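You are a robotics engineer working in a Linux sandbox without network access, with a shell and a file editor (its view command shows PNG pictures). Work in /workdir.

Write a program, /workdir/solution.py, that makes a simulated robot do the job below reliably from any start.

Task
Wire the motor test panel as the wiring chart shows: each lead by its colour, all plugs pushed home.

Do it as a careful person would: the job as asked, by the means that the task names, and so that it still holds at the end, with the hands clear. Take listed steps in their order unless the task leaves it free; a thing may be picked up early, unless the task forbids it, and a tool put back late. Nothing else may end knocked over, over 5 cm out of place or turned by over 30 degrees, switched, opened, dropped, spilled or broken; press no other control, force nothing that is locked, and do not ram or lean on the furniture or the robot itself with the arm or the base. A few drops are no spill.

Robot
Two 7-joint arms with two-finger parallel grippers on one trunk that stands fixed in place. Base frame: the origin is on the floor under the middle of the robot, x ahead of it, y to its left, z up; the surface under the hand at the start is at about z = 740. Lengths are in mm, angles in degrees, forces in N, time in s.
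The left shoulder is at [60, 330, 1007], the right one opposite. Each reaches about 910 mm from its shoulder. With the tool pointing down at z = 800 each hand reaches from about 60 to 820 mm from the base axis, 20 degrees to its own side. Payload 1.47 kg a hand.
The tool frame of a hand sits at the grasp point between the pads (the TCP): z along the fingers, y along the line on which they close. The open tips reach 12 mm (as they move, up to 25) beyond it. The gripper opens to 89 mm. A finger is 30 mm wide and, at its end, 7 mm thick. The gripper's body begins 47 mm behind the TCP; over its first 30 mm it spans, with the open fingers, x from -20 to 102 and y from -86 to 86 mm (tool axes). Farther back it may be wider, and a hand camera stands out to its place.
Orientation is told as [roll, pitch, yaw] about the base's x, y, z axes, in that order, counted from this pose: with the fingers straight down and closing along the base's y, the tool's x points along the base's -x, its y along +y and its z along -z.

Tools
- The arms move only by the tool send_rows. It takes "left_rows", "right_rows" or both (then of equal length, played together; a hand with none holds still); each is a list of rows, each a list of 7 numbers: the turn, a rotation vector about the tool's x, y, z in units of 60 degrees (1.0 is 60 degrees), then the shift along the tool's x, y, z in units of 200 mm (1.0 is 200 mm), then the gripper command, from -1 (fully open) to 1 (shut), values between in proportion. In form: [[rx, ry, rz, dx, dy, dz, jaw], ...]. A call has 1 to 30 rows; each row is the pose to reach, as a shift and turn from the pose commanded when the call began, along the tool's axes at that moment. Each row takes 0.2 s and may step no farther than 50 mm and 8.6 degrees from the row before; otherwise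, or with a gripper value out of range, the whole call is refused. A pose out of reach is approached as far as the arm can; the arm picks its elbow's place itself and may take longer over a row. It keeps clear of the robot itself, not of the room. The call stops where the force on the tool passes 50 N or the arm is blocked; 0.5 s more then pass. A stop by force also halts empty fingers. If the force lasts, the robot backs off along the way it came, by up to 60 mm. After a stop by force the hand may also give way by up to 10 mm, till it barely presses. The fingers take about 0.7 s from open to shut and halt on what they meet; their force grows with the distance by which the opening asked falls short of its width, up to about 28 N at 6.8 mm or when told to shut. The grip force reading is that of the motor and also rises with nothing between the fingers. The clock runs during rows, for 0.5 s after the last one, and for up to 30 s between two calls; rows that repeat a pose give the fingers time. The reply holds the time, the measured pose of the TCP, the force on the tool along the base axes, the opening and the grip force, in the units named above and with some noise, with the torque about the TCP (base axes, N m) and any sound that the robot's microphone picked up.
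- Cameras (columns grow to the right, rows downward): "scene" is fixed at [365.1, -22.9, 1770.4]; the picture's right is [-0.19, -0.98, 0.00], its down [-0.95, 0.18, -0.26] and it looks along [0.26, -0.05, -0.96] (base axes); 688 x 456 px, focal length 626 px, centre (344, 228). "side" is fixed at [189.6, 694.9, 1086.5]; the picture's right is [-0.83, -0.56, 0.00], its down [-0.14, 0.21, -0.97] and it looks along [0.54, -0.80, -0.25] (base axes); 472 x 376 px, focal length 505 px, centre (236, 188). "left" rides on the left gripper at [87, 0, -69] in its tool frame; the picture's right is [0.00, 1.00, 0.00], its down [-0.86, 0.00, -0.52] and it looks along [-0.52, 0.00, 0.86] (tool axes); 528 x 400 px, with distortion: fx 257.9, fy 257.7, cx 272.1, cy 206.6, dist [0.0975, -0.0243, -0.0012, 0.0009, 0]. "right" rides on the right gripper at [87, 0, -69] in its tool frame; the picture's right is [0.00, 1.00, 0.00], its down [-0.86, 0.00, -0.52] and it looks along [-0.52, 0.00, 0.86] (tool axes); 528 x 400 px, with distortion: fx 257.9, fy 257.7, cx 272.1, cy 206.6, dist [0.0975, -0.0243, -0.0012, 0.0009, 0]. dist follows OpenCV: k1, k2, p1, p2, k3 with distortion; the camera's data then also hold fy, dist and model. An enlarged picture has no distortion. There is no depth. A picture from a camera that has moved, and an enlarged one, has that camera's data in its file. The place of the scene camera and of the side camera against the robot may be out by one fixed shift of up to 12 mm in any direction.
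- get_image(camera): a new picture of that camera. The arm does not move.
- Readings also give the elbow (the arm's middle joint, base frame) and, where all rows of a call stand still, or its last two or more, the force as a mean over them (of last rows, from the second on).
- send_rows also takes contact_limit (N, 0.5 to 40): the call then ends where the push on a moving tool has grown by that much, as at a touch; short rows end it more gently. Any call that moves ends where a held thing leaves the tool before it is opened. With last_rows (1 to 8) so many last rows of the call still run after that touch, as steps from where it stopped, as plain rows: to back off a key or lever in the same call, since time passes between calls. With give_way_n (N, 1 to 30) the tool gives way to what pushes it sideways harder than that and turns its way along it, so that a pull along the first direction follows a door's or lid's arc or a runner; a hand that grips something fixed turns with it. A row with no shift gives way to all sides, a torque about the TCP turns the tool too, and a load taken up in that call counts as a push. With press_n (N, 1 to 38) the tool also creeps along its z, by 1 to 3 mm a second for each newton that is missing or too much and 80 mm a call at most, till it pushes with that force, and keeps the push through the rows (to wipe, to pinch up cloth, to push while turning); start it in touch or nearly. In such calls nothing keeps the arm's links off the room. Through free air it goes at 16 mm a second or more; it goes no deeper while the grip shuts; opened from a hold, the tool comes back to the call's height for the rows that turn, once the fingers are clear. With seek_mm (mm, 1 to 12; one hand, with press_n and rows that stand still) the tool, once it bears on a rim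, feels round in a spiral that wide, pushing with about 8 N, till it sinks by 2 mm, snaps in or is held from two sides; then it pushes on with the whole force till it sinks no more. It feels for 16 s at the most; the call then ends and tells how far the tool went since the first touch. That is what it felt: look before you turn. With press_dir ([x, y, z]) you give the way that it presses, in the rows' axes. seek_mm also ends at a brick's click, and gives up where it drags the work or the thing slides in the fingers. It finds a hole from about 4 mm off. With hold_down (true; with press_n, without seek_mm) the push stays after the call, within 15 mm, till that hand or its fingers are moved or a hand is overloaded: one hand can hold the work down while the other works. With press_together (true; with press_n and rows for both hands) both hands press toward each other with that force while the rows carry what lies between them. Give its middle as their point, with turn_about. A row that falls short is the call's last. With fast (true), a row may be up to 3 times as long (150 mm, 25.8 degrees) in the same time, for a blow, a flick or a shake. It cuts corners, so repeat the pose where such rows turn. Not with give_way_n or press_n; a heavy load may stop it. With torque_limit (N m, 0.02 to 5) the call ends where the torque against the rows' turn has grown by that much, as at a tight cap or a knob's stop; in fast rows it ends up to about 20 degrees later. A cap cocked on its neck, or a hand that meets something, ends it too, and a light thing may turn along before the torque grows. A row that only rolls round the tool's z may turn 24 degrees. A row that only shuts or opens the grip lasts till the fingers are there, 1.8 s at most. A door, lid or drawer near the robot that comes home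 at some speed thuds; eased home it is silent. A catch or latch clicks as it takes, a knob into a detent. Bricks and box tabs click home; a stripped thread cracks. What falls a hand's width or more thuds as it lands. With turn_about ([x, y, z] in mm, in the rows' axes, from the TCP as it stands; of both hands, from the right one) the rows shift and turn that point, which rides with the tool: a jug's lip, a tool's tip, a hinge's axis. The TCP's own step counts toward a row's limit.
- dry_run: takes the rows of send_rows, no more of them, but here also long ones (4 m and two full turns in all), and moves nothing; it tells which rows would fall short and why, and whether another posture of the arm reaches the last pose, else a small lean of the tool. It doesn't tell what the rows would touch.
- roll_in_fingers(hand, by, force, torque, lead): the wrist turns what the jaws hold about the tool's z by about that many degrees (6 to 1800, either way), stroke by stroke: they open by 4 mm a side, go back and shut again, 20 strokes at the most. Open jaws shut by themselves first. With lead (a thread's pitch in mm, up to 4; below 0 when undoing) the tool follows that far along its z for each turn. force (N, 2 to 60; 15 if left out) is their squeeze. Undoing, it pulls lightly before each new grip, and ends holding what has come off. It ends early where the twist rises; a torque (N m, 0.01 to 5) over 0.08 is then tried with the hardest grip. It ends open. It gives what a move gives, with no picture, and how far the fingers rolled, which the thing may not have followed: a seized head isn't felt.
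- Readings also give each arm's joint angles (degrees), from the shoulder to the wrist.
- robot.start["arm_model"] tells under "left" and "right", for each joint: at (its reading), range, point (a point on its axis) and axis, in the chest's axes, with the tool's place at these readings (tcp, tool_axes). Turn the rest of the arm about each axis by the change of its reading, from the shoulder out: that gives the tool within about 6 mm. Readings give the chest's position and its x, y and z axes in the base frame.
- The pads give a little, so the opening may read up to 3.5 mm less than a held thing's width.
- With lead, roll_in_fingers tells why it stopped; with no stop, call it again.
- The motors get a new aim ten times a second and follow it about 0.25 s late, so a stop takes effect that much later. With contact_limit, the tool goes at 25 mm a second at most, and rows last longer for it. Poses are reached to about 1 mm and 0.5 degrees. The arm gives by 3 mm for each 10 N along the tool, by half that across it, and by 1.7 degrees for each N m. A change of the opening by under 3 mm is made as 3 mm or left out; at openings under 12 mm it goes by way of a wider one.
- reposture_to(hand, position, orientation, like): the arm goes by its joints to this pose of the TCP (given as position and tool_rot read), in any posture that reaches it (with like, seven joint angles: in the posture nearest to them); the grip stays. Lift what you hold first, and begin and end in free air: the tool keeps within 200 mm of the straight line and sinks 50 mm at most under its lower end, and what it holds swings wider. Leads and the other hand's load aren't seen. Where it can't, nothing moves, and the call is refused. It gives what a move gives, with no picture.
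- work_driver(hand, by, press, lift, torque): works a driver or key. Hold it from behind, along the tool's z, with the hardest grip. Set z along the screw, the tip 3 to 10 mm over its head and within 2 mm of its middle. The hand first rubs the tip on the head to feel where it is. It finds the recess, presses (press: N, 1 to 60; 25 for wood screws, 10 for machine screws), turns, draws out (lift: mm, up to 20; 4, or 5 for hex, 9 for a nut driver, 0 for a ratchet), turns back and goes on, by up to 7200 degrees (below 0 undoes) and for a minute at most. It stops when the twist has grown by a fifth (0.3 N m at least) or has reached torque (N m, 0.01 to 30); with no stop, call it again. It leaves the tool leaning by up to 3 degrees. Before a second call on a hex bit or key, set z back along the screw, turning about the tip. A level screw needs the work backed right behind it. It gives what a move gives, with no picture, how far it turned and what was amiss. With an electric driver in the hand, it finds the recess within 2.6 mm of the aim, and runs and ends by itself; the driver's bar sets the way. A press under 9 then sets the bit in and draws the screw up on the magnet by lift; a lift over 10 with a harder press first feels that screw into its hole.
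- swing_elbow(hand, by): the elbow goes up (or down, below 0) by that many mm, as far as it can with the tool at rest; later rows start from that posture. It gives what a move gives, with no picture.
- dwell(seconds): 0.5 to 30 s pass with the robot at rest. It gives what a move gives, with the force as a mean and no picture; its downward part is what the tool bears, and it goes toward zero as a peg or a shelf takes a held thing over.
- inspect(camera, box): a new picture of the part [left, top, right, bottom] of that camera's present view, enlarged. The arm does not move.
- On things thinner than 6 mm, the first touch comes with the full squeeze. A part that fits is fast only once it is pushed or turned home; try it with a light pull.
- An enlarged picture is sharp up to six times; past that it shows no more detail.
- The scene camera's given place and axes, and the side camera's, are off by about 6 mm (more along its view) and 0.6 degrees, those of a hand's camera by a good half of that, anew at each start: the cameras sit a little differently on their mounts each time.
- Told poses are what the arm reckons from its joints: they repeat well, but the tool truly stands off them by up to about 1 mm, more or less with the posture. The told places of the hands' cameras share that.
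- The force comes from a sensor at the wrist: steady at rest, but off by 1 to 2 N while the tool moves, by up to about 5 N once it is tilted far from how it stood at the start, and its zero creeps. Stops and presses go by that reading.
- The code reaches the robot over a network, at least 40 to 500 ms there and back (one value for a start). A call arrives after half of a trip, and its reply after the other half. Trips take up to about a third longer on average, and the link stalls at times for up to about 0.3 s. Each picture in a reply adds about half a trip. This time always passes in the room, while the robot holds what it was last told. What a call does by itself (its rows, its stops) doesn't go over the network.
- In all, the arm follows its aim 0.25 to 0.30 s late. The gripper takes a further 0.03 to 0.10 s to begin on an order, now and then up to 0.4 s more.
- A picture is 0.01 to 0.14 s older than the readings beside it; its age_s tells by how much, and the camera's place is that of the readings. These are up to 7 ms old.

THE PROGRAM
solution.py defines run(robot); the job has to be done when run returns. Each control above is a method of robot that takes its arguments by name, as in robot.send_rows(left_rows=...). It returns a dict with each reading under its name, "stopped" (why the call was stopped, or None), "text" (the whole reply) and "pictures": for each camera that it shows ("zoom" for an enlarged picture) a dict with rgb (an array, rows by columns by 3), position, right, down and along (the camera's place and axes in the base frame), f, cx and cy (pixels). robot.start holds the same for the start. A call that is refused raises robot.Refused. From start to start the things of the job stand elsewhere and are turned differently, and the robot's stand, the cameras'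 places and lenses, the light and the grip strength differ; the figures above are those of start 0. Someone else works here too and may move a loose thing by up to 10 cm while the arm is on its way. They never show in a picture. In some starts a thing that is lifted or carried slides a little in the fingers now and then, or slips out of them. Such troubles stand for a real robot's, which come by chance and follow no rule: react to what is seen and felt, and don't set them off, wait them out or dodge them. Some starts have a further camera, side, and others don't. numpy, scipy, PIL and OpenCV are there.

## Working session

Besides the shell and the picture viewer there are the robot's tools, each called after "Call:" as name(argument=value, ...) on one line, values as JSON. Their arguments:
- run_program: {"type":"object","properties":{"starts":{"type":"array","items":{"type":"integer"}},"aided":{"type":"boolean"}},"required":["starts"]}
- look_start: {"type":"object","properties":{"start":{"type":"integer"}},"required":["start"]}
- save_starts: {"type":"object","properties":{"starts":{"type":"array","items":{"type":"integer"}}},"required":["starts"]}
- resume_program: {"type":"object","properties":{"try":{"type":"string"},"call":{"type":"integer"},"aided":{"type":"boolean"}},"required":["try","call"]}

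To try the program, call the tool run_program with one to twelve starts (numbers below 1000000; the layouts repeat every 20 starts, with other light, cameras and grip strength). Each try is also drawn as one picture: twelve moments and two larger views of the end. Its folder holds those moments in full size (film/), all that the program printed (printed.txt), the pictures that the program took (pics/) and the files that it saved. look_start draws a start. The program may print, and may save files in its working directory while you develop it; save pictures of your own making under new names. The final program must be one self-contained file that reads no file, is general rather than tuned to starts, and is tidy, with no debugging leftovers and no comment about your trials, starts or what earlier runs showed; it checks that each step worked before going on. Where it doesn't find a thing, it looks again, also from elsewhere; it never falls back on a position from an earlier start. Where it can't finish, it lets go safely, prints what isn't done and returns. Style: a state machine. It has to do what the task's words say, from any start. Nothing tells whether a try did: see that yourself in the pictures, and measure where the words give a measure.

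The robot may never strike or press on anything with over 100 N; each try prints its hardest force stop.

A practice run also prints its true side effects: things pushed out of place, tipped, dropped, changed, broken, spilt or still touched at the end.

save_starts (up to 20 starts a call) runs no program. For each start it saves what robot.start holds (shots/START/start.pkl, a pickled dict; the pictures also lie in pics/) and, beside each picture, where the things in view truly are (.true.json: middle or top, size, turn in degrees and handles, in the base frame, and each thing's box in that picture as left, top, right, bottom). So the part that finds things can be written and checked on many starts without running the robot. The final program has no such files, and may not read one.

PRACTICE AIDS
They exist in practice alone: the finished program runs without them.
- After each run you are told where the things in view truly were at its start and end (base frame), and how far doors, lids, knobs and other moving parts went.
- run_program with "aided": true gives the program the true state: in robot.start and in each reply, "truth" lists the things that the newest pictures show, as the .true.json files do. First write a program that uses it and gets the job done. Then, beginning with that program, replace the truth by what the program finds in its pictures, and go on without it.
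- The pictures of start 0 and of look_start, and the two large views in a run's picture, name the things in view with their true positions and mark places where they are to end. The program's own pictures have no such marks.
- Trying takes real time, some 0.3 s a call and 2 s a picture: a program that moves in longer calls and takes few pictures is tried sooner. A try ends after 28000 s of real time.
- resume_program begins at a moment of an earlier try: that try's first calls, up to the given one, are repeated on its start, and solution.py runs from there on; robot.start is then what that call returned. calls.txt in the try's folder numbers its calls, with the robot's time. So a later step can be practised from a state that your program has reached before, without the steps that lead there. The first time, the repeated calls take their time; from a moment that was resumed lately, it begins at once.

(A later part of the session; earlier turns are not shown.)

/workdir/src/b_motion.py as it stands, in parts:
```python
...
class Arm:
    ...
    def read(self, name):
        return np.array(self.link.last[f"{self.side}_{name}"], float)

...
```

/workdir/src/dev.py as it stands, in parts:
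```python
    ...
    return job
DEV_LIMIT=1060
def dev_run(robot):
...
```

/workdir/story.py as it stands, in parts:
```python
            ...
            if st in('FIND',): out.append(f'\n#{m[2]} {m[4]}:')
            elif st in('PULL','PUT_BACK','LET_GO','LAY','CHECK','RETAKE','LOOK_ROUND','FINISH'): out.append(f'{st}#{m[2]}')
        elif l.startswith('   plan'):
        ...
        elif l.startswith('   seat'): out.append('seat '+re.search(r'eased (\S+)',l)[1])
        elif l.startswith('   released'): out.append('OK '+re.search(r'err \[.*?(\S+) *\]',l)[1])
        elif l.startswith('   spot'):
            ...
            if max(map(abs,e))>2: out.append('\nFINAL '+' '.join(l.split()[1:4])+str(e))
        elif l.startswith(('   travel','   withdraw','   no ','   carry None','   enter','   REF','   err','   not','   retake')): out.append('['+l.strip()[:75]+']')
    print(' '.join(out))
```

```bash
cd /workdir && sed -i 's/DEV_LIMIT=1060/DEV_LIMIT=1500/' src/dev.py && python3 - <<'EOF'
s=open('story.py').read()
s=s.replace("'PULL','PUT_BACK'","'FREE','PULL','PUT_BACK'").replace("r\"   plan (\\w)\\w+ Grasp\\(angle=(\\d+), station=([\\d.]+)","r\"   plan (\\w)\\w+ Grasp\\(angle=(\\d+), station=([-\\d.]+)")
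s=s.replace("        elif l.startswith('   released')","        elif l.startswith('   proud'):\n            w=l.split(); out.append(f'seen {w[4]}/{w[6]}'+(' NOSNAP' if w[8]=='False' else ''))\n        elif l.startswith('   released')")
s=s.replace("'   retake')","'   retake','   arrive')")
open('story.py','w').write(s)
EOF
sh mk.sh; python3 story.py 023_start1; cp src/*.py src_v5/
```

```text
===== 023_start1

#964 green: r a90/-7 c3.4(0.0) [386, -333, 746] h-84 ('LAY', 446,-332, -84) FREE; gap 4.1 FREE#985 LET_GO#990 
#994 green: r a55 c10.5(7.3) [447, -332, 746] h-83 MOTOR IN (266,-278, -130); seat 1.3 seen 0.0/0.80 OK -0.5
```

Call:
run_program(starts=[15,16,17,18,19,3,6,10,14,21,29,27], aided=true)

```text
start 15: the program ran to its end; ended at 1553 s after 873 calls; force stops 0; side effects: none; picture: runs/024_start15/film.png
truly, at the start (base frame, mm): red lead middle [496.0, -256.0, 743.0]; red plug middle [381.0, -258.0, 746.0], turned -78.0 degrees; red plug middle [390.0, -300.0, 746.0], turned -78.0 degrees; yellow lead middle [490.0, 194.0, 743.0]; yellow plug middle [395.0, 239.0, 746.0], turned -122.0 degrees; yellow plug middle [373.0, 202.0, 746.0], turned -122.0 degrees; blue lead middle [612.0, -201.0, 743.0]; blue plug middle [500.0, -177.0, 746.0], turned -92.0 degrees; blue plug middle [498.0, -219.0, 746.0], turned -90.0 degrees; green lead middle [632.0, -409.0, 743.0]; green plug middle [528.0, -362.0, 746.0], turned -103.0 degrees; green plug middle [518.0, -404.0, 746.0], turned -103.0 degrees; black lead middle [578.0, 212.0, 744.0]; black plug middle [488.0, 277.0, 746.0], turned -122.0 degrees; black plug middle [465.0, 241.0, 746.0], turned -122.0 degrees
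truly, at the end (base frame, mm): red lead middle [495.0, 0.0, 818.0]; red plug middle [490.0, -9.0, 796.0], turned 82.0 degrees; red plug middle [590.0, -1.0, 796.0], turned -62.0 degrees; yellow lead middle [577.0, 34.0, 853.0]; yellow plug middle [590.0, 135.0, 796.0], turned -66.0 degrees; yellow plug middle [490.0, -51.0, 796.0], turned -26.0 degrees; blue lead middle [645.0, 29.0, 824.0]; blue plug middle [590.0, 93.0, 796.0], turned -109.0 degrees; blue plug middle [590.0, -53.0, 796.0], turned 37.0 degrees; green lead middle [546.0, -4.0, 830.0]; green plug middle [489.0, 91.0, 796.0], turned -172.0 degrees; green plug middle [590.0, -95.0, 796.0], turned 8.0 degrees; black lead middle [524.0, -8.0, 831.0]; black plug middle [490.0, 49.0, 796.0], turned 163.0 degrees; black plug middle [590.0, 41.0, 796.0], turned -129.0 degrees; melted brown coupler middle [472.0, 530.0, 747.0], turned -90.0 degrees

start 16: the program ran to its end; ended at 1815 s after 862 calls; force stops 0; side effects: none; picture: runs/024_start16/film.png
truly, at the start (base frame, mm): red lead middle [486.0, -276.0, 743.0]; red plug middle [405.0, -196.0, 746.0], turned -124.0 degrees; red plug middle [381.0, -231.0, 746.0], turned -124.0 degrees; yellow lead middle [632.0, 281.0, 743.0]; yellow plug middle [525.0, 273.0, 746.0], turned -56.0 degrees; yellow plug middle [549.0, 237.0, 746.0], turned -56.0 degrees; blue lead middle [476.0, -110.0, 743.0]; blue plug middle [412.0, -13.0, 746.0], turned -118.0 degrees; blue plug middle [392.0, -51.0, 746.0], turned -118.0 degrees; green lead middle [683.0, -272.0, 743.0]; green plug middle [572.0, -299.0, 746.0], turned -65.0 degrees; green plug middle [590.0, -338.0, 746.0], turned -65.0 degrees; black lead middle [669.0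, 399.0, 743.0]; black plug middle [555.0, 389.0, 746.0], turned -74.0 degrees; black plug middle [567.0, 348.0, 746.0], turned -74.0 degrees
truly, at the end (base frame, mm): red lead middle [549.0, 1.0, 812.0]; red plug middle [590.0, 49.0, 796.0], turned -128.0 degrees; red plug middle [490.0, 41.0, 796.0], turned 53.0 degrees; yellow lead middle [541.0, 74.0, 827.0]; yellow plug middle [590.0, 185.0, 796.0], turned -142.0 degrees; yellow plug middle [490.0, -1.0, 796.0], turned -6.0 degrees; blue lead middle [594.0, 92.0, 825.0]; blue plug middle [590.0, 143.0, 796.0], turned -125.0 degrees; blue plug middle [590.0, -3.0, 796.0], turned 54.0 degrees; green lead middle [561.0, 38.0, 845.0]; green plug middle [490.0, 141.0, 796.0], turned 115.0 degrees; green plug middle [590.0, -45.0, 796.0], turned -21.0 degrees; black lead middle [555.0, 59.0, 809.0]; black plug middle [590.0, 91.0, 796.0], turned 64.0 degrees; black plug middle [490.0, 99.0, 796.0], turned -126.0 degrees; melted brown coupler middle [472.0, 580.0, 747.0], turned -90.0 degrees

start 17: the program ran to its end; ended at 2077 s after 1061 calls; force stops 0; side effects: none; picture: runs/024_start17/film.png
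truly, at the start (base frame, mm): red lead middle [615.0, -178.0, 743.0]; red plug middle [503.0, -156.0, 746.0], turned -90.0 degrees; red plug middle [503.0, -199.0, 746.0], turned -90.0 degrees; yellow lead middle [744.0, 296.0, 754.0]; yellow plug middle [667.0, 273.0, 746.0], turned -65.0 degrees; yellow plug middle [685.0, 234.0, 746.0], turned -65.0 degrees; blue lead middle [603.0, -72.0, 753.0]; blue plug middle [495.0, -68.0, 746.0], turned -81.0 degrees; blue plug middle [502.0, -111.0, 746.0], turned -81.0 degrees; green lead middle [727.0, -299.0, 743.0]; green plug middle [613.0, -308.0, 746.0], turned -74.0 degrees; green plug middle [625.0, -350.0, 746.0], turned -74.0 degrees; black lead middle [635.0, 280.0, 743.0]; black plug middle [534.0, 264.0, 746.0], turned -92.0 degrees; black plug middle [532.0, 222.0, 746.0], turned -89.0 degrees
truly, at the end (base frame, mm): red lead middle [661.0, 27.0, 802.0]; red plug middle [590.0, 41.0, 796.0], turned -110.0 degrees; red plug middle [690.0, 49.0, 796.0], turned 67.0 degrees; yellow lead middle [615.0, 121.0, 833.0]; yellow plug middle [590.0, -1.0, 796.0], turned -8.0 degrees; yellow plug middle [690.0, 185.0, 796.0], turned -54.0 degrees; blue lead middle [676.0, 78.0, 881.0]; blue plug middle [690.0, -3.0, 796.0], turned 1.0 degrees; blue plug middle [690.0, 143.0, 796.0], turned 21.0 degrees; green lead middle [651.0, 33.0, 823.0]; green plug middle [690.0, -45.0, 796.0], turned 157.0 degrees; green plug middle [590.0, 141.0, 796.0], turned 33.0 degrees; black lead middle [650.0, 129.0, 818.0]; black plug middle [590.0, 99.0, 796.0], turned -68.0 degrees; black plug middle [690.0, 91.0, 796.0], turned -151.0 degrees

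start 18: the program ran to its end; ended at 1949 s after 983 calls; force stops 0; side effects: none; picture: runs/024_start18/film.png
truly, at the start (base frame, mm): red lead middle [545.0, -205.0, 743.0]; red plug middle [452.0, -134.0, 746.0], turned -110.0 degrees; red plug middle [437.0, -175.0, 746.0], turned -110.0 degrees; yellow lead middle [744.0, 299.0, 743.0]; yellow plug middle [629.0, 295.0, 746.0], turned -77.0 degrees; yellow plug middle [639.0, 253.0, 746.0], turned -77.0 degrees; blue lead middle [539.0, -72.0, 748.0]; blue plug middle [450.0, -3.0, 746.0], turned -84.0 degrees; blue plug middle [455.0, -46.0, 746.0], turned -84.0 degrees; green lead middle [601.0, -289.0, 743.0]; green plug middle [518.0, -210.0, 746.0], turned -123.0 degrees; green plug middle [494.0, -247.0, 746.0], turned -123.0 degrees; black lead middle [636.0, 347.0, 743.0]; black plug middle [541.0, 404.0, 746.0], turned -119.0 degrees; black plug middle [521.0, 366.0, 746.0], turned -119.0 degrees
truly, at the end (base frame, mm): red lead middle [603.0, 21.0, 805.0]; red plug middle [540.0, 41.0, 796.0], turned -138.0 degrees; red plug middle [640.0, 49.0, 796.0], turned 84.0 degrees; yellow lead middle [618.0, 93.0, 827.0]; yellow plug middle [640.0, 185.0, 796.0], turned -145.0 degrees; yellow plug middle [540.0, -1.0, 796.0], turned -23.0 degrees; blue lead middle [613.0, 73.0, 815.0]; blue plug middle [640.0, -3.0, 796.0], turned -160.0 degrees; blue plug middle [640.0, 143.0, 796.0], turned 180.0 degrees; green lead middle [557.0, 35.0, 862.0]; green plug middle [640.0, -45.0, 796.0], turned 39.0 degrees; green plug middle [540.0, 141.0, 796.0], turned 97.0 degrees; black lead middle [565.0, 82.0, 809.0]; black plug middle [640.0, 91.0, 796.0], turned 143.0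 degrees; black plug middle [540.0, 99.0, 796.0], turned 161.0 degrees

start 19: the program ran to its end; ended at 1886 s after 1044 calls; force stops 0; side effects: none; picture: runs/024_start19/film.png
truly, at the start (base frame, mm): red lead middle [571.0, -251.0, 743.0]; red plug middle [460.0, -223.0, 746.0], turned -93.0 degrees; red plug middle [458.0, -266.0, 746.0], turned -93.0 degrees; yellow lead middle [574.0, 292.0, 743.0]; yellow plug middle [466.0, 254.0, 746.0], turned -60.0 degrees; yellow plug middle [488.0, 216.0, 746.0], turned -60.0 degrees; blue lead middle [751.0, -140.0, 743.0]; blue plug middle [668.0, -113.0, 746.0], turned -103.0 degrees; blue plug middle [658.0, -155.0, 746.0], turned -103.0 degrees; green lead middle [654.0, -371.0, 743.0]; green plug middle [575.0, -289.0, 746.0], turned -125.0 degrees; green plug middle [550.0, -324.0, 746.0], turned -125.0 degrees; black lead middle [738.0, 411.0, 743.0]; black plug middle [624.0, 420.0, 746.0], turned -84.0 degrees; black plug middle [628.0, 377.0, 746.0], turned -84.0 degrees
truly, at the end (base frame, mm): red lead middle [602.0, -2.0, 810.0]; red plug middle [640.0, 49.0, 796.0], turned -115.0 degrees; red plug middle [540.0, 41.0, 796.0], turned 34.0 degrees; yellow lead middle [578.0, 109.0, 876.0]; yellow plug middle [540.0, -1.0, 796.0], turned -20.0 degrees; yellow plug middle [640.0, 185.0, 796.0], turned 9.0 degrees; blue lead middle [625.0, 95.0, 816.0]; blue plug middle [640.0, 143.0, 796.0], turned -114.0 degrees; blue plug middle [640.0, -3.0, 796.0], turned 54.0 degrees; green lead middle [563.0, 34.0, 817.0]; green plug middle [640.0, -45.0, 796.0], turned 38.0 degrees; green plug middle [540.0, 141.0, 796.0], turned -38.0 degrees; black lead middle [543.0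, 91.0, 813.0]; black plug middle [540.0, 99.0, 796.0], turned 158.0 degrees; black plug middle [640.0, 91.0, 796.0], turned -127.0 degrees

start 3: the program ran to its end; ended at 1771 s after 927 calls; force stops 0; side effects: none; picture: runs/024_start3/film.png
truly, at the start (base frame, mm): red lead middle [499.0, -288.0, 743.0]; red plug middle [399.0, -233.0, 746.0], turned -108.0 degrees; red plug middle [386.0, -274.0, 746.0], turned -109.0 degrees; yellow lead middle [654.0, 213.0, 752.0]; yellow plug middle [578.0, 226.0, 746.0], turned -116.0 degrees; yellow plug middle [559.0, 187.0, 746.0], turned -116.0 degrees; blue lead middle [449.0, -113.0, 743.0]; blue plug middle [380.0, -34.0, 746.0], turned -85.0 degrees; blue plug middle [384.0, -77.0, 746.0], turned -85.0 degrees; green lead middle [636.0, -368.0, 743.0]; green plug middle [535.0, -306.0, 746.0], turned -113.0 degrees; green plug middle [524.0, -356.0, 746.0], turned -108.0 degrees; black lead middle [491.0, 359.0, 743.0]; black plug middle [381.0, 326.0, 746.0], turned -62.0 degrees; black plug middle [401.0, 288.0, 746.0], turned -62.0 degrees
truly, at the end (base frame, mm): red lead middle [551.0, -52.0, 811.0]; red plug middle [590.0, -1.0, 796.0], turned -116.0 degrees; red plug middle [490.0, -9.0, 796.0], turned 62.0 degrees; yellow lead middle [562.0, 53.0, 825.0]; yellow plug middle [590.0, 135.0, 796.0], turned -143.0 degrees; yellow plug middle [490.0, -51.0, 796.0], turned 5.0 degrees; blue lead middle [598.0, -7.0, 836.0]; blue plug middle [590.0, 93.0, 796.0], turned 64.0 degrees; blue plug middle [590.0, -53.0, 796.0], turned 40.0 degrees; green lead middle [562.0, 18.0, 873.0]; green plug middle [590.0, -95.0, 796.0], turned 39.0 degrees; green plug middle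 [489.0, 91.0, 796.0], turned 96.0 degrees; black lead middle [575.0, 9.0, 831.0]; black plug middle [490.0, 49.0, 796.0], turned -69.0 degrees; black plug middle [590.0, 41.0, 796.0], turned -66.0 degrees; melted brown coupler middle [472.0, 530.0, 747.0], turned -90.0 degrees

start 6: the program ran to its end; ended at 1702 s after 835 calls; force stops 0; side effects: none; picture: runs/024_start6/film.png
truly, at the start (base frame, mm): red lead middle [465.0, -245.0, 744.0]; red plug middle [351.0, -237.0, 746.0], turned -81.0 degrees; red plug middle [358.0, -280.0, 746.0], turned -81.0 degrees; yellow lead middle [488.0, 206.0, 743.0]; yellow plug middle [380.0, 173.0, 746.0], turned -66.0 degrees; yellow plug middle [397.0, 134.0, 746.0], turned -66.0 degrees; blue lead middle [461.0, -147.0, 743.0]; blue plug middle [387.0, -56.0, 746.0], turned -116.0 degrees; blue plug middle [368.0, -95.0, 746.0], turned -116.0 degrees; green lead middle [566.0, -228.0, 743.0]; green plug middle [457.0, -263.0, 746.0], turned -62.0 degrees; green plug middle [477.0, -301.0, 746.0], turned -62.0 degrees; black lead middle [663.0, 359.0, 743.0]; black plug middle [549.0, 373.0, 746.0], turned -86.0 degrees; black plug middle [552.0, 330.0, 746.0], turned -86.0 degrees; wiring chart middle [828.0, 81.0, 873.0], turned -86.0 degrees
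truly, at the end (base frame, mm): red lead middle [526.0, 44.0, 817.0]; red plug middle [590.0, -1.0, 796.0], turned -21.0 degrees; red plug middle [490.0, -9.0, 796.0], turned 81.0 degrees; yellow lead middle [509.0, 55.0, 851.0]; yellow plug middle [490.0, -51.0, 796.0], turned -19.0 degrees; yellow plug middle [590.0, 135.0, 796.0], turned 39.0 degrees; blue lead middle [570.0, 30.0, 818.0]; blue plug middle [590.0, 93.0, 796.0], turned -138.0 degrees; blue plug middle [590.0, -53.0, 796.0], turned 52.0 degrees; green lead middle [576.0, 25.0, 857.0]; green plug middle [490.0, 91.0, 796.0], turned -81.0 degrees; green plug middle [590.0, -95.0, 796.0], turned 37.0 degrees; black lead middle [509.0, 29.0, 817.0]; black plug middle [590.0, 41.0, 796.0], turned 53.0 degrees; black plug middle [490.0, 49.0, 796.0], turned -157.0 degrees; melted brown coupler middle [472.0, 530.0, 747.0], turned -90.0 degrees

start 10: the program ran to its end; ended at 1596 s after 842 calls; force stops 0; side effects: none; picture: runs/024_start10/film.png
truly, at the start (base frame, mm): red lead middle [498.0, -255.0, 743.0]; red plug middle [384.0, -249.0, 746.0], turned -82.0 degrees; red plug middle [390.0, -291.0, 746.0], turned -82.0 degrees; yellow lead middle [680.0, 247.0, 743.0]; yellow plug middle [568.0, 221.0, 746.0], turned -68.0 degrees; yellow plug middle [586.0, 183.0, 746.0], turned -65.0 degrees; blue lead middle [440.0, -112.0, 743.0]; blue plug middle [356.0, -47.0, 746.0], turned -75.0 degrees; blue plug middle [367.0, -89.0, 746.0], turned -75.0 degrees; green lead middle [684.0, -371.0, 743.0]; green plug middle [574.0, -340.0, 746.0], turned -95.0 degrees; green plug middle [571.0, -383.0, 746.0], turned -95.0 degrees; black lead middle [564.0, 258.0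, 743.0]; black plug middle [449.0, 256.0, 746.0], turned -78.0 degrees; black plug middle [459.0, 214.0, 746.0], turned -78.0 degrees
truly, at the end (base frame, mm): red lead middle [502.0, -2.0, 815.0]; red plug middle [490.0, -9.0, 796.0], turned 81.0 degrees; red plug middle [590.0, -1.0, 796.0], turned -25.0 degrees; yellow lead middle [509.0, 55.0, 819.0]; yellow plug middle [490.0, -51.0, 796.0], turned -6.0 degrees; yellow plug middle [590.0, 135.0, 796.0], turned -112.0 degrees; blue lead middle [547.0, 30.0, 837.0]; blue plug middle [590.0, -53.0, 796.0], turned -23.0 degrees; blue plug middle [590.0, 93.0, 796.0], turned -171.0 degrees; green lead middle [579.0, 26.0, 851.0]; green plug middle [490.0, 91.0, 796.0], turned -38.0 degrees; green plug middle [590.0, -95.0, 796.0], turned 37.0 degrees; black lead middle [538.0, -13.0, 833.0]; black plug middle [590.0, 41.0, 796.0], turned 113.0 degrees; black plug middle [490.0, 49.0, 796.0], turned 160.0 degrees; melted brown coupler middle [472.0, 530.0, 747.0], turned -90.0 degrees

start 14: the program ran to its end; ended at 1811 s after 1028 calls; force stops 2, the hardest at 54 N; side effects: none; picture: runs/024_start14/film.png
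truly, at the start (base frame, mm): red lead middle [539.0, -267.0, 747.0]; red plug middle [430.0, -243.0, 746.0], turned -95.0 degrees; red plug middle [426.0, -286.0, 746.0], turned -95.0 degrees; yellow lead middle [551.0, 175.0, 743.0]; yellow plug middle [437.0, 187.0, 746.0], turned -85.0 degrees; yellow plug middle [440.0, 144.0, 746.0], turned -85.0 degrees; blue lead middle [630.0, -296.0, 743.0]; blue plug middle [527.0, -244.0, 746.0], turned -107.0 degrees; blue plug middle [517.0, -284.0, 746.0], turned -102.0 degrees; green lead middle [611.0, -341.0, 745.0]; green plug middle [493.0, -370.0, 746.0], turned -69.0 degrees; green plug middle [524.0, -404.0, 746.0], turned -70.0 degrees; black lead middle [645.0, 283.0, 743.0]; black plug middle [531.0, 270.0, 746.0], turned -73.0 degrees; black plug middle [544.0, 229.0, 746.0], turned -73.0 degrees
truly, at the end (base frame, mm): red lead middle [560.0, -12.0, 812.0]; red plug middle [540.0, -59.0, 796.0], turned 77.0 degrees; red plug middle [640.0, -51.0, 796.0], turned 116.0 degrees; yellow lead middle [579.0, 12.0, 857.0]; yellow plug middle [540.0, -101.0, 796.0], turned -26.0 degrees; yellow plug middle [640.0, 85.0, 796.0], turned 82.0 degrees; blue lead middle [585.0, -31.0, 836.0]; blue plug middle [640.0, -103.0, 796.0], turned 39.0 degrees; blue plug middle [640.0, 43.0, 796.0], turned -81.0 degrees; green lead middle [574.0, -60.0, 848.0]; green plug middle [640.0, -145.0, 796.0], turned -141.0 degrees; green plug middle [540.0, 41.0, 797.0], turned 29.0 degrees; black lead middle [566.0, -64.0, 836.0]; black plug middle [540.0, -1.0, 796.0], turned 119.0 degrees; black plug middle [640.0, -9.0, 796.0], turned -60.0 degrees; melted brown coupler middle [522.0, 480.0, 747.0], turned -90.0 degrees

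start 21: the program ran to its end; ended at 1796 s after 978 calls; force stops 0; side effects: none; picture: runs/024_start21/film.png
truly, at the start (base frame, mm): red lead middle [462.0, -313.0, 743.0]; red plug middle [368.0, -245.0, 746.0], turned -114.0 degrees; red plug middle [353.0, -286.0, 746.0], turned -115.0 degrees; yellow lead middle [462.0, 75.0, 747.0]; yellow plug middle [398.0, 59.0, 746.0], turned -118.0 degrees; yellow plug middle [378.0, 21.0, 746.0], turned -118.0 degrees; blue lead middle [667.0, -254.0, 743.0]; blue plug middle [552.0, -257.0, 746.0], turned -78.0 degrees; blue plug middle [562.0, -299.0, 746.0], turned -77.0 degrees; green lead middle [539.0, -320.0, 744.0]; green plug middle [428.0, -345.0, 746.0], turned -65.0 degrees; green plug middle [447.0, -391.0, 746.0], turned -58.0 degrees; black lead middle [528.0, 115.0, 743.0]; black plug middle [429.0, 172.0, 746.0], turned -109.0 degrees; black plug middle [415.0, 131.0, 746.0], turned -109.0 degrees; red scrap tray middle [562.0, 405.0, 755.0], turned -90.0 degrees
truly, at the end (base frame, mm): red lead middle [535.0, -47.0, 813.0]; red plug middle [490.0, -109.0, 796.0], turned -66.0 degrees; red plug middle [590.0, -101.0, 796.0], turned 25.0 degrees; yellow lead middle [551.0, -32.0, 839.0]; yellow plug middle [590.0, 35.0, 796.0], turned -80.0 degrees; yellow plug middle [490.0, -151.0, 796.0], turned -53.0 degrees; blue lead middle [566.0, -72.0, 830.0]; blue plug middle [590.0, -153.0, 796.0], turned -142.0 degrees; blue plug middle [590.0, -7.0, 796.0], turned -127.0 degrees; green lead middle [513.0, -112.0, 869.0]; green plug middle [490.0, -9.0, 796.0], turned -82.0 degrees; green plug middle [590.0, -195.0, 796.0], turned -82.0 degrees; black lead middle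 [520.0, -109.0, 840.0]; black plug middle [490.0, -51.0, 796.0], turned 160.0 degrees; black plug middle [590.0, -59.0, 796.0], turned -139.0 degrees; melted brown coupler middle [472.0, 430.0, 747.0], turned -90.0 degrees

start 29: the program ran to its end; ended at 1615 s after 872 calls; force stops 0; side effects: none; picture: runs/024_start29/film.png
truly, at the start (base frame, mm): red lead middle [540.0, -189.0, 743.0]; red plug middle [442.0, -141.0, 746.0], turned -105.0 degrees; red plug middle [430.0, -182.0, 746.0], turned -105.0 degrees; yellow lead middle [515.0, 195.0, 743.0]; yellow plug middle [404.0, 214.0, 746.0], turned -93.0 degrees; yellow plug middle [402.0, 172.0, 746.0], turned -93.0 degrees; blue lead middle [722.0, -236.0, 743.0]; blue plug middle [624.0, -176.0, 746.0], turned -111.0 degrees; blue plug middle [609.0, -216.0, 746.0], turned -111.0 degrees; green lead middle [694.0, -350.0, 743.0]; green plug middle [581.0, -329.0, 746.0], turned -90.0 degrees; green plug middle [581.0, -372.0, 746.0], turned -90.0 degrees; black lead middle [601.0, 199.0, 743.0]; black plug middle [499.0, 241.0, 746.0], turned -109.0 degrees; black plug middle [485.0, 200.0, 746.0], turned -109.0 degrees
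truly, at the end (base frame, mm): red lead middle [618.0, -55.0, 812.0]; red plug middle [640.0, -1.0, 796.0], turned -129.0 degrees; red plug middle [540.0, -9.0, 796.0], turned -38.0 degrees; yellow lead middle [573.0, 61.0, 844.0]; yellow plug middle [540.0, -51.0, 796.0], turned -21.0 degrees; yellow plug middle [640.0, 135.0, 796.0], turned 9.0 degrees; blue lead middle [628.0, 44.0, 820.0]; blue plug middle [640.0, 93.0, 796.0], turned -157.0 degrees; blue plug middle [640.0, -53.0, 796.0], turned 53.0 degrees; green lead middle [601.0, -18.0, 820.0]; green plug middle [540.0, 91.0, 796.0], turned 99.0 degrees; green plug middle [640.0, -95.0, 796.0], turned -7.0 degrees; black lead middle [590.0, -3.0, 815.0]; black plug middle [540.0, 49.0, 796.0], turned -85.0 degrees; black plug middle [640.0, 41.0, 796.0], turned -82.0 degrees; melted brown coupler middle [522.0, 530.0, 747.0], turned -90.0 degrees

start 27: the program ran to its end; ended at 1555 s after 873 calls; force stops 0; side effects: none; picture: runs/024_start27/film.png
truly, at the start (base frame, mm): red lead middle [605.0, -279.0, 743.0]; red plug middle [511.0, -214.0, 746.0], turned -114.0 degrees; red plug middle [494.0, -253.0, 746.0], turned -114.0 degrees; yellow lead middle [701.0, 309.0, 743.0]; yellow plug middle [589.0, 286.0, 746.0], turned -67.0 degrees; yellow plug middle [606.0, 246.0, 746.0], turned -67.0 degrees; blue lead middle [548.0, -66.0, 743.0]; blue plug middle [471.0, -1.0, 746.0], turned -71.0 degrees; blue plug middle [484.0, -42.0, 746.0], turned -71.0 degrees; green lead middle [708.0, -310.0, 743.0]; green plug middle [597.0, -279.0, 746.0], turned -94.0 degrees; green plug middle [594.0, -322.0, 746.0], turned -95.0 degrees; black lead middle [607.0, 428.0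, 743.0]; black plug middle [497.0, 396.0, 746.0], turned -63.0 degrees; black plug middle [517.0, 358.0, 746.0], turned -63.0 degrees
truly, at the end (base frame, mm): red lead middle [613.0, 34.0, 823.0]; red plug middle [690.0, 49.0, 796.0], turned 27.0 degrees; red plug middle [590.0, 41.0, 796.0], turned -67.0 degrees; yellow lead middle [600.0, 109.0, 838.0]; yellow plug middle [590.0, -1.0, 796.0], turned -4.0 degrees; yellow plug middle [690.0, 185.0, 796.0], turned 30.0 degrees; blue lead middle [658.0, 78.0, 845.0]; blue plug middle [690.0, -3.0, 796.0], turned -55.0 degrees; blue plug middle [690.0, 143.0, 796.0], turned -113.0 degrees; green lead middle [630.0, 42.0, 840.0]; green plug middle [590.0, 141.0, 796.0], turned 169.0 degrees; green plug middle [690.0, -45.0, 796.0], turned -1.0 degrees; black lead middle [652.0, 46.0, 826.0]; black plug middle [590.0, 99.0, 796.0], turned -71.0 degrees; black plug middle [690.0, 91.0, 796.0], turned -41.0 degrees
```

```bash
cd /workdir; python3 story.py 024_start14 024_start15 024_start16 024_start17 024_start18 024_start19 | sed -E 's/ seat [-0-9.]+ seen 0.0\/0.[5-9][0-9] OK -?0.[0-9]/ ok/g' | cut -c1-330
```

```text
===== 024_start14

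#41 red: r a35 c4.2(2.3) [432, -243, 746] h175 FUSE IN (313,-325, -130); seat -0.5 seen 0.5/0.87 OK 0.3 
#110 red: r a45 c1.6(0.0) [326, -233, 746] h-128 SUPPLY OUT; seat -0.3 seen 0.0/0.62 OK 0. 
#183 black: x x x x x x x x x x x x x l a90/29.5 c9.1(2.9) [547, 231, 746] h-163 ('LAY', 425,91, -158) MOTOR OUT (315,268, 130); LAY#233 LET_GO#240 
#245 black: l a35 c5.0(3.2) [444, 101, 746] h-162 MOTOR OUT (315,268, 130); collar -2.3 collar -2.3 LET_GO#307 CHECK#311 (SUPPLY IN False 8.0 0.20) (MOTOR OUT False 10.5 0.23) (METER IN False 1.0 0.07) (LAMP OUT False 9.0 0.08) (LAMP IN False 15.5 0.07) (FUSE OUT False 16.0 0.07) (METER OUT False 0.5 0.05) (MOTOR IN False 9.5 0.
#344 black: x x x x x l a35 c5.7(3.9) [332, 168, 746] h155 MOTOR OUT (315,268, 130); ok 
#425 black: l a35 c1.9(0.0) [367, 126, 746] h75 SUPPLY IN; seat 0.4 seen 0.0/0.67 OK -1.5 
#500 blue: r a45 c5.7(2.5) [530, -244, 746] h163 METER IN (310,-221, -160); ok 
#574 blue: r a45 c2.0(0.0) [357, -132, 746] h-168 LAMP OUT; seat 1.6 seen 0.5/0.80 OK 0.3 
#651 yellow: l a55 c4.8(1.9) [436, 188, 746] h-176 FUSE OUT (315,168, 130); seat -0.7 seen 0.5/0.79 [withdraw snag [-2.2  2.   1.3] [ 21.4  14.7 -61.1]] OK -0.7 
#733 yellow: r a45 c1.5(0.0) [429, 60, 749] h143 LAMP IN; p-15/-14 ok 
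#806 green: r a45 c5.5(3.3) [455, -377, 746] h-101 METER OUT (294,-204, -170); seat 1.1 seen 0.5/0.83 OK 0.2 
#881 green: l a55 c2.1(0.0) [432, -131, 750] h-153 MOTOR IN; p-17/-17 *943 stopped in row 4 (left hand): the force on the t* seat -0.3 seen 3.5/0.87 PULL#954 *973 stopped in row 3 (left hand): the force on the t* seat -0.5 seen 2.5/0.79 OK -0.5 CHECK#990 FINISH#1023
===== 024_start15

#43 red: r a35 c3.1(1.5) [384, -257, 746] h-169 FUSE IN (262,-274, -131); seat 0.2 seen 0.5/0.67 OK -0.8 
#115 red: l a35 c2.4(0.0) [324, -137, 746] h-122 SUPPLY OUT; gap 12.3 seat 0.7 seen 1.5/0.67 OK -0.6 
#195 black: l a35 c4.9(3.4) [490, 276, 746] h148 MOTOR OUT (267,319, 129); seat 1.1 seen 0.5/0.82 OK -1.3 
#267 black: l a45 c2.3(0.0) [318, 170, 746] h110 SUPPLY IN; seat 0.1 seen 0.0/0.75 OK -1.1 
#342 blue: r a55 c6.7(3.0) [500, -219, 746] h180 METER IN (244,-111, -171); [travel: shorter 25 4] [travel: shorter 27 4] [travel: shorter 27 2] p(3,0) p(-3,0) seat -0.6 seen 0.5/0.73 OK 0.9 
#441 blue: r a45 c2.5(0.0) [347, -51, 748] h-143 LAMP OUT; p-9/-9 seat 1.3 seen 0.0/0.68 OK 0. 
#519 yellow: l a55 c4.5(2.0) [375, 200, 746] h148 FUSE OUT (266,219, 129); p(3,0) p(-3,0) seat -0.4 seen 0.0/0.77 OK -1. 
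#610 yellow: r a45 c1.6(0.0) [365, 139, 746] h130 LAMP IN; gap 12.3 ok 
#688 green: r a55 c9.4(2.7) [521, -404, 746] h166 METER OUT (361,-361, -131); seat 0.2 seen 0.5/0.83 OK 0.4 
#760 green: l a55 c2.4(0.0) [494, -183, 747] h-129 MOTOR IN; p-6/-5 gap 12.3 seat 0.5 seen 0.5/0.87 OK -1.3 CHECK#835 FINISH#868
===== 024_start16

#44 red: r a35 c5.1(2.2) [407, -197, 746] h146 SUPPLY OUT (589,-300, -90); seat 1.6 seen 0.5/0.71 OK -0.7 
#125 red: r a90/29.5 c4.3(0.0) [625, -217, 746] h-101 ('LAY', 554,-229, -90) FUSE IN; LAY#150 LET_GO#156 
#161 red: r a35 c1.5(0.0) [556, -225, 747] h-117 FUSE IN; ok 
#233 black: l a55 c8.4(1.6) [570, 349, 746] h-164 MOTOR OUT (489,449, 90); mono ok 
#299 black: l a35 c0.6(0.0) [520, 294, 749] h96 SUPPLY IN; p-15/-16 ok 
#372 blue: r a35 c5.2(2.6) [394, -52, 746] h152 METER IN (286,-177, -150); ok 
#450 blue: l a35 c3.3(0.0) [338, -100, 746] h-138 LAMP OUT; ok 
#526 yellow: l a55 c7.7(2.5) [551, 239, 746] h-146 FUSE OUT (264,267, 130); seat 1.0 seen 0.5/0.75 OK 0.2 
#600 yellow: l a35 c2.5(0.0) [369, 184, 749] h129 LAMP IN; p-12/-11 ok 
#675 green: r a55 c9.5(3.2) [592, -336, 746] h-154 METER OUT (414,-347, -120); seat -0.1 seen 0.5/0.79 OK -0.8 
#749 green: l a55 c2.7(0.0) [514, -155, 749] h-121 MOTOR IN; p-13/-14 gap 12.3 seat 1.2 seen 0.5/0.86 OK -0. CHECK#824 FINISH#857
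===== 024_start17

#39 red: r a45 c5.2(2.2) [505, -157, 745] h-180 FUSE IN (364,-227, -130); seat 1.3 seen 0.5/0.78 OK -0.5 
#115 red: r a45 c2.5(0.0) [488, -148, 745] h-149 SUPPLY OUT; p(3,0) ok 
#200 black: l a55 c4.5(2.0) [537, 264, 745] h178 MOTOR OUT (529,443, 100); seat 0.6 seen 0.5/0.90 OK -1. 
#274 black: x x l a35 c1.1(0.0) [631, 355, 745] h52 SUPPLY IN; gap 12.4 seat 0.0 seen 0.0/0.72 OK -1. 
#351 blue: l a90/29.5 c10.8(3.2) [497, -68, 745] h-171 ('LAY', 414,-110, -158) LAMP OUT (345,203, 170); LAY#377 LET_GO#383 
#388 blue: r a45 c9.5(4.9) [416, -109, 745] h-166 METER IN (345,-64, -170); gap 12.4 seat 0.1 seen 0.0/0.79 OK -1.2 
#470 blue: l a55 c5.0(0.0) [447, -1, 746] h-157 LAMP OUT; seat -0.2 seen 0.5/0.78 OK -1.1 
#553 yellow: l a90/29.5 c9.6(2.4) [669, 273, 745] h-155 ('LAY', 564,279, -135) FUSE OUT (365,266, 130); LAY#579 LET_GO#585 
#590 yellow: l a55 c5.5(2.6) [565, 279, 745] h-136 FUSE OUT (365,266, 130); seat 0.7 seen 0.5/0.82 [withdraw snag [ 2.3  0.1 -3.5] [ 1.6  3.1 -2.2]] OK -1. 
#666 yellow: l a55 c2.0(0.0) [522, 176, 745] h94 LAMP IN; ok 
#743 green: r a90/29.5 c16.8(5.9) [616, -308, 745] h-164 ('LAY', 504,-230, -158) METER OUT (464,-313, -130); LAY#766 LET_GO#772 
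#777 green: r a55 c7.6(3.5) [624, -350, 745] h-118 METER OUT (360,-165, -160); [carry None] [carry None] [carry None] [enter failed [-2.2  1.   0.3] None] PUT_BACK#819 LET_GO#831 
#837 green: r a90/29.5 c15.0(6.5) [562, -228, 745] h143 ('LAY', 594,-170, 112) METER OUT (360,-165, -160); LAY#859 LET_GO#865 
#870 green: r a45 c7.3(3.7) [594, -172, 746] h115 METER OUT (345,-106, -170); [carry None] [carry None] seat 0.3 seen 0.5/0.90 OK -0.6 
#943 green: r a45 c2.0(0.0) [526, -79, 749] h161 MOTOR IN; p-16/-18 seat 1.4 seen 0.5/0.84 OK -1. CHECK#1020 FINISH#1056
===== 024_start18

#40 red: r a35 c3.2(1.8) [455, -135, 746] h160 FUSE IN (315,-227, -130); [travel: shorter 25 4] [travel: shorter 25 2] [travel: by joints 25] p(3,0) p(-3,0) seat -0.1 seen 0.5/0.78 OK -0.9 
#133 red: r a35 c0.8(0.0) [395, -151, 747] h-137 SUPPLY OUT; p-4/-4 seat 1.2 seen 0.5/0.72 OK -1.1 
#213 black: l a35 c4.6(1.5) [524, 364, 746] h151 MOTOR OUT (420,427, 110); p(3,0) p(-3,0) seat -0.5 seen 0.5/0.85 OK -0.1 
#304 black: l a35 c1.2(0.0) [472, 239, 748] h94 SUPPLY IN; p-7/-6 ok 
#376 blue: l a45 c7.6(3.1) [458, -45, 746] h-174 LAMP OUT (295,203, 170); p-0/10 mono l a90/29.5 c9.4(2.7) [458, -46, 748] h-174 ('LAY', 365,-50, 180) METER IN (337,-178, -150); LAY#407 LET_GO#413 
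#418 blue: l a35 c7.0(2.8) [365, -49, 746] h180 LAMP OUT (295,203, 170); seat 0.5 seen 0.5/0.86 OK 0.2 
#490 blue: r a55 c2.5(0.0) [340, 200, 746] h121 METER IN; ok 
#570 yellow: l a90/29.5 c12.3(5.4) [632, 296, 746] h-167 ('LAY', 515,309, 180) FUSE OUT (315,266, 130); LAY#595 LET_GO#602 
#607 yellow: l a55 c5.1(2.8) [621, 240, 746] h-138 FUSE OUT (420,327, 110); ok 
#682 yellow: l a45 c1.5(0.0) [478, 222, 750] h107 LAMP IN; p-15/-17 ok 
#756 green: r a90/29.5 c10.0(2.5) [520, -212, 746] h148 ('LAY', 575,-170, 112) METER OUT (295,-106, -170); LAY#779 LET_GO#786 
#791 green: r a45 c6.4(2.7) [576, -171, 746] h112 METER OUT (311,-165, -160); seat -0.4 seen 0.5/0.85 OK -0.5 
#868 green: l a55 c2.5(0.0) [422, -73, 746] h-139 MOTOR IN; gap 12.4 seat -1.4 seen 0.5/0.85 OK 0.4 CHECK#945 FINISH#978
===== 024_start19

#39 red: r a35 c4.4(0.8) [464, -223, 746] h177 SUPPLY OUT (466,-254, -120); p(3,0) p(-3,0) seat 0.8 seen 0.5/0.77 OK -1.6 
#136 red: r a55 c1.9(0.0) [560, -165, 746] h-143 FUSE IN; seat -0.7 seen 0.5/0.83 OK 0.1 
#210 black: l a90/29.5 c9.3(1.8) [632, 378, 746] h-174 ('LAY', 514,369, 158) MOTOR OUT (419,427, 110); LAY#233 LET_GO#239 
#244 black: l a35 c4.3(1.9) [611, 436, 746] h125 MOTOR OUT (364,401, 120); seat 0.5 seen 0.5/0.87 OK -0.3 
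#311 black: l a35 c1.7(0.0) [397, 246, 746] h107 SUPPLY IN; seat 1.1 seen 0.0/0.67 OK -1.2 
#387 blue: r a90/29.5 c11.8(3.5) [670, -114, 746] h168 ('LAY', 576,-140, 135) METER IN (338,-179, -150); LAY#411 LET_GO#417 
#422 blue: r a45 c7.1(3.1) [652, -165, 746] h108 METER IN (338,-179, -150); ok 
#501 blue: l a45 c3.6(0.0) [433, -73, 746] h-152 LAMP OUT; p(3,0) seat 0.5 seen 0.5/0.82 [withdraw: no stage 2] OK -0.4 
#587 yellow: l a55 c4.4(1.8) [468, 255, 746] h-150 FUSE OUT (315,266, 130); p(3,0) p(-3,0) ok 
#679 yellow: l a45 c1.7(0.0) [430, 181, 749] h139 LAMP IN; p-15/-15 ok 
#751 green: r a90/29.5 c12.2(4.7) [577, -291, 746] h145 ('LAY', 606,-170, 90) METER OUT (338,-221, -150); LAY#773 LET_GO#780 
#785 green: r a55 c7.0(2.7) [606, -171, 746] h118 METER OUT (296,-106, -170); collar 2.8 p(3,0) p(-3,0) p(5,0) p(-5,0) p(1,2) p(-1,-2) p(-1,2) seat 0.9 seen 0.5/0.85 OK -0.3 
#921 green: r a45 c2.0(0.0) [387, -16, 746] h-177 MOTOR IN; r a55 c1.7(0.0) [387, -16, 746] h-177 MOTOR IN; seat 0.9 seen 0.0/0.82 OK -1. CHECK#1004 FINISH#1039
```

```bash
cd /workdir && python3 story.py 024_start3 024_start6 024_start10 024_start21 024_start29 024_start27 | sed -E 's/ seat [-0-9.]+ seen 0.0\/0.[5-9][0-9] OK -?0.[0-9]/ ok/g' | cut -c1-330
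```

```text
===== 024_start3

#43 red: r a35 c4.3(2.5) [401, -233, 745] h162 SUPPLY OUT (590,-351, -90); seat 1.6 seen 0.5/0.71 OK -0.6 
#118 red: r a35 c0.5(0.0) [616, -309, 751] h-108 FUSE IN; p-20/-20 gap 0.0 LET_GO#146 
#150 red: r a45 c0.6(0.1) [616, -285, 745] h-98 FUSE IN; seat 0.0 seen 0.0/0.82 OK -1.2 
#216 black: l a55 c5.6(1.7) [384, 327, 745] h-152 MOTOR OUT (314,351, 120); ok 
#287 black: l a35 c1.2(0.0) [449, 199, 747] h131 SUPPLY IN; p-9/-8 seat 1.1 seen 0.5/0.75 OK -1. 
#360 blue: r a55 c8.4(2.2) [386, -77, 745] h-175 METER IN (261,-173, -160); seat 1.3 seen 0.5/0.57 OK 0. 
#436 blue: r a45 c1.9(0.0) [390, -57, 745] h118 LAMP OUT; ok 
#509 yellow: l a55 c8.7(4.7) [581, 224, 745] h154 LAMP IN (245,73, -170); seat 0.7 seen 0.5/0.78 OK -0.8 
#582 yellow: l a45 c2.1(0.0) [405, 88, 751] h171 FUSE OUT; p-21/-22 ok 
#652 green: r a55 c5.3(2.5) [475, -280, 745] h-170 METER OUT (245,-156, -170); p(3,0) seat 0.6 seen 0.5/0.80 OK -0.5 
#737 green: l a90/29.5 c6.2(0.0) [380, -97, 745] h-142 ('LAY', 375,-160, 180) MOTOR IN; gap 12.3 LAY#764 LET_GO#770 
#775 green: l a90/29.5 c6.0(0.0) [403, -141, 745] h-149 ('LAY', 405,-190, -158) MOTOR IN; LAY#802 LET_GO#808 
#813 green: l a55 c2.4(0.0) [428, -165, 748] h-135 MOTOR IN; ok CHECK#889 FINISH#922
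===== 024_start6

#43 red: r a35 c3.4(2.1) [361, -280, 746] h-171 FUSE IN (264,-277, -130); seat 0.0 seen 0.5/0.80 OK -0.4 
#114 red: r a45 c2.1(0.0) [305, -147, 746] h-127 SUPPLY OUT; p0/-5 ok 
#187 black: l a55 c6.7(1.5) [555, 331, 746] h-176 MOTOR OUT (428,393, 100); seat 0.6 seen 0.5/0.79 OK 0.3 
#262 black: l a35 c0.6(0.0) [469, 222, 750] h101 SUPPLY IN; p-16/-16 gap 12.4 ok 
#335 blue: r a35 c5.2(2.8) [371, -97, 746] h154 METER IN (286,-228, -150); seat 1.3 seen 0.5/0.81 OK -0.8 
#413 blue: r a45 c2.5(0.0) [366, -132, 747] h-143 LAMP OUT; p-7/-5 gap 12.4 seat 1.1 seen 0.5/0.84 OK -1.1 
#489 yellow: l a55 c4.6(2.3) [383, 173, 746] h-157 FUSE OUT (264,216, 130); seat 0.6 seen 0.5/0.77 OK 0.4 
#560 yellow: r a55 c2.3(0.0) [380, 134, 747] h146 LAMP IN; p-7/-6 ok 
#637 green: r a55 c5.2(2.4) [481, -299, 746] h-152 METER OUT (244,-156, -170); seat 1.1 seen 0.5/0.82 OK -0.7 
#709 green: l a45 c2.4(0.0) [361, -95, 748] h-147 MOTOR IN; p-9/-7 r a55 c2.2(0.0) [362, -97, 747] h-147 MOTOR IN; p-7/-6 seat 0.9 seen 0.5/0.79 OK -0.4 CHECK#796 FINISH#830
===== 024_start10

#43 red: r a35 c3.6(2.0) [387, -249, 745] h-173 FUSE IN (264,-277, -130); seat 1.2 seen 0.5/0.74 OK -0.3 
#115 red: l a35 c2.3(0.0) [323, -146, 745] h-120 SUPPLY OUT; seat -0.5 seen 0.5/0.72 OK -0.5 
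#194 black: l a35 c5.9(2.9) [462, 214, 745] h-168 MOTOR OUT (265,317, 130); p(3,0) p(-3,0) seat 0.3 seen 0.5/0.82 OK -1. 
#281 black: l a35 c2.2(0.0) [334, 169, 745] h118 SUPPLY IN; seat 1.2 seen 0.0/0.77 OK -1. 
#352 blue: l a45 c6.9(2.7) [370, -89, 745] h-165 LAMP OUT (261,212, 160); ok 
#427 blue: l a45 c1.9(0.0) [344, 123, 745] h-123 METER IN; ok 
#506 yellow: l a55 c7.7(3.3) [570, 222, 745] h-158 FUSE OUT (370,277, 110); mono seat 0.7 seen 0.5/0.76 OK -0.8 
#580 yellow: l a45 c1.4(0.0) [442, 206, 745] h98 LAMP IN; seat -0.3 seen 0.5/0.80 OK -0.6 
#652 green: r a55 c7.7(3.0) [573, -383, 745] h175 METER OUT (245,-155, -170); seat -0.3 seen 0.5/0.86 OK -1. 
#728 green: l a55 c2.2(0.0) [369, -101, 748] h-164 MOTOR IN; p-9/-7 seat -0.0 seen 0.5/0.87 OK -0.6 CHECK#803 FINISH#837
===== 024_start21

#44 red: r a35 c4.1(1.9) [355, -287, 745] h155 SUPPLY OUT (245,-39, 170); ok 
#119 red: l a35 c0.2(0.0) [351, -21, 749] h-180 FUSE IN; p-14/-16 ok 
#200 black: x l a35 c4.7(1.9) [430, 171, 745] h161 MOTOR OUT (264,217, 130); seat 1.3 seen 0.5/0.71 OK -0. 
#270 black: r a35 c1.7(0.0) [318, 89, 745] h94 SUPPLY IN; gap 12.5 seat 0.1 seen 0.0/0.75 OK -1.7 
#344 blue: r a90/50 c12.8(4.7) [456, -238, 745] h136 ('LAY', 374,-109, 112) METER IN (286,-327, -150); LAY#374 LET_GO#382 
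#387 blue: r a35 c8.1(4.0) [375, -110, 745] h112 LAMP OUT (286,168, 150); seat -0.4 seen 0.5/0.80 OK -0.9 
#460 blue: r a45 c3.5(0.0) [410, 109, 747] h129 METER IN; p-8/-5 seat 1.0 seen 0.0/0.86 OK -1.2 
#530 yellow: r a45 c6.7(2.3) [391, 56, 745] h163 LAMP IN (260,155, 160); ok 
#609 yellow: r a45 c2.7(0.0) [405, 182, 745] h82 FUSE OUT; ok 
#680 green: r a35 c7.0(4.5) [379, -319, 745] h-85 METER OUT (260,-314, -160); short 7.6 LET_GO#704 
#708 green: r a35 c8.2(4.4) [402, -330, 745] h-64 METER OUT (414,-497, -120); LET_GO#728 
#732 green: r a90/-7 c3.6(0.0) [380, -320, 746] h-85 ('LAY', 327,-290, -85) FREE; gap 4.2 FREE#753 LET_GO#759 
#763 green: r a90/-7 c0.8(0.0) [331, -292, 745] h-89 ('LAY', 279,-321, -89) FREE; gap 4.2 FREE#783 LET_GO#789 
#793 green: r a35 c12.3(9.8) [269, -325, 745] h-116 METER OUT (260,-314, -160); seat 0.7 seen 1.0/0.79 OK -0.6 
#866 green: l a45 c2.3(0.0) [350, -238, 745] h-142 MOTOR IN; seat 0.1 seen 0.0/0.84 OK 0. CHECK#939 FINISH#973
===== 024_start29

#40 red: r a35 c3.4(2.0) [444, -142, 745] h165 SUPPLY OUT (310,-120, -160); seat -0.1 seen 0.5/0.71 OK -1.4 
#119 red: r a35 c0.5(0.0) [463, -123, 747] h-172 FUSE IN; p-8/-9 ok 
#194 black: x x x x x l a55 c5.2(2.0) [501, 240, 745] h161 MOTOR OUT (540,398, 90); seat 1.3 seen 1.0/0.86 OK -0.8 
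#271 black: l a45 c1.6(0.0) [578, 235, 746] h101 SUPPLY IN; ok 
#351 blue: r a90/29.5 c9.7(3.4) [611, -217, 745] h159 ('LAY', 544,-220, 135) METER IN (310,-172, -160); LAY#374 LET_GO#380 
#385 blue: r a35 c6.3(3.5) [543, -222, 746] h137 METER IN (310,-172, -160); seat -0.2 seen 0.0/0.80 OK -1. 
#459 blue: l a45 c2.5(0.0) [372, -118, 745] h-156 LAMP OUT; seat 0.0 seen 0.5/0.79 OK -1.1 
#534 yellow: l a55 c4.9(2.3) [406, 214, 745] h177 FUSE OUT (315,217, 130); seat 0.7 seen 0.0/0.77 OK -1.4 
#610 yellow: l a45 c1.9(0.0) [426, 132, 747] h140 LAMP IN; p-10/-9 seat 1.3 seen 0.5/0.85 OK -0.4 
#686 green: r a55 c12.9(6.3) [584, -373, 745] h-179 METER OUT (336,-269, -150); [travel: shorter 29 4] [travel: shorter 29 2] [travel: by joints 29] seat 1.2 seen 2.5/0.73 OK -1.7 
#764 green: l a45 c2.5(0.0) [468, -143, 748] h-148 MOTOR IN; p-13/-13 seat -0.9 seen 0.0/0.87 OK -1.1 CHECK#834 FINISH#867
===== 024_start27

#37 red: r a90/29.5 c7.2(1.3) [513, -216, 745] h156 ('LAY', 504,-169, 158) FUSE IN (414,-261, -120); LAY#57 LET_GO#63 
#68 red: r a35 c5.7(2.7) [506, -169, 745] h152 SUPPLY OUT (345,110, 170); ok 
#147 red: l a35 c0.5(0.0) [408, 109, 745] h172 FUSE IN; seat 0.8 seen 0.0/0.71 OK -1.4 
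#227 black: l a55 c5.3(1.6) [499, 398, 745] h-153 MOTOR OUT (415,402, 120); mono seat 0.6 seen 0.5/0.91 OK -1.6 
#294 black: l a45 c2.2(0.0) [512, 241, 746] h138 SUPPLY IN; p-4/-4 seat 0.5 seen 0.5/0.71 OK -1.6 
#367 blue: l a55 c9.8(3.1) [487, -41, 745] h-161 LAMP OUT (345,204, 170); seat -1.2 seen 0.5/0.81 [withdraw: no stage 2] OK -0.8 
#442 blue: [withdraw: no stage 0] [withdraw: no stage 1] [withdraw: no stage 2] l a45 c1.9(0.0) [457, 111, 745] h-104 METER IN; ok 
#519 yellow: l a55 c6.2(2.3) [592, 287, 745] h-157 FUSE OUT (365,267, 130); seat 0.1 seen 0.5/0.83 OK -0.8 
#591 yellow: l a55 c2.4(0.0) [489, 187, 748] h148 LAMP IN; p-11/-9 gap 12.5 seat 0.1 seen 0.5/0.77 OK -1. 
#667 green: r a35 c8.1(5.0) [588, -325, 745] h-119 METER OUT (361,-164, -160); ok 
#754 green: r a45 c2.6(0.0) [463, -86, 749] h-163 MOTOR IN; p-16/-17 ok CHECK#833 FINISH#869
```

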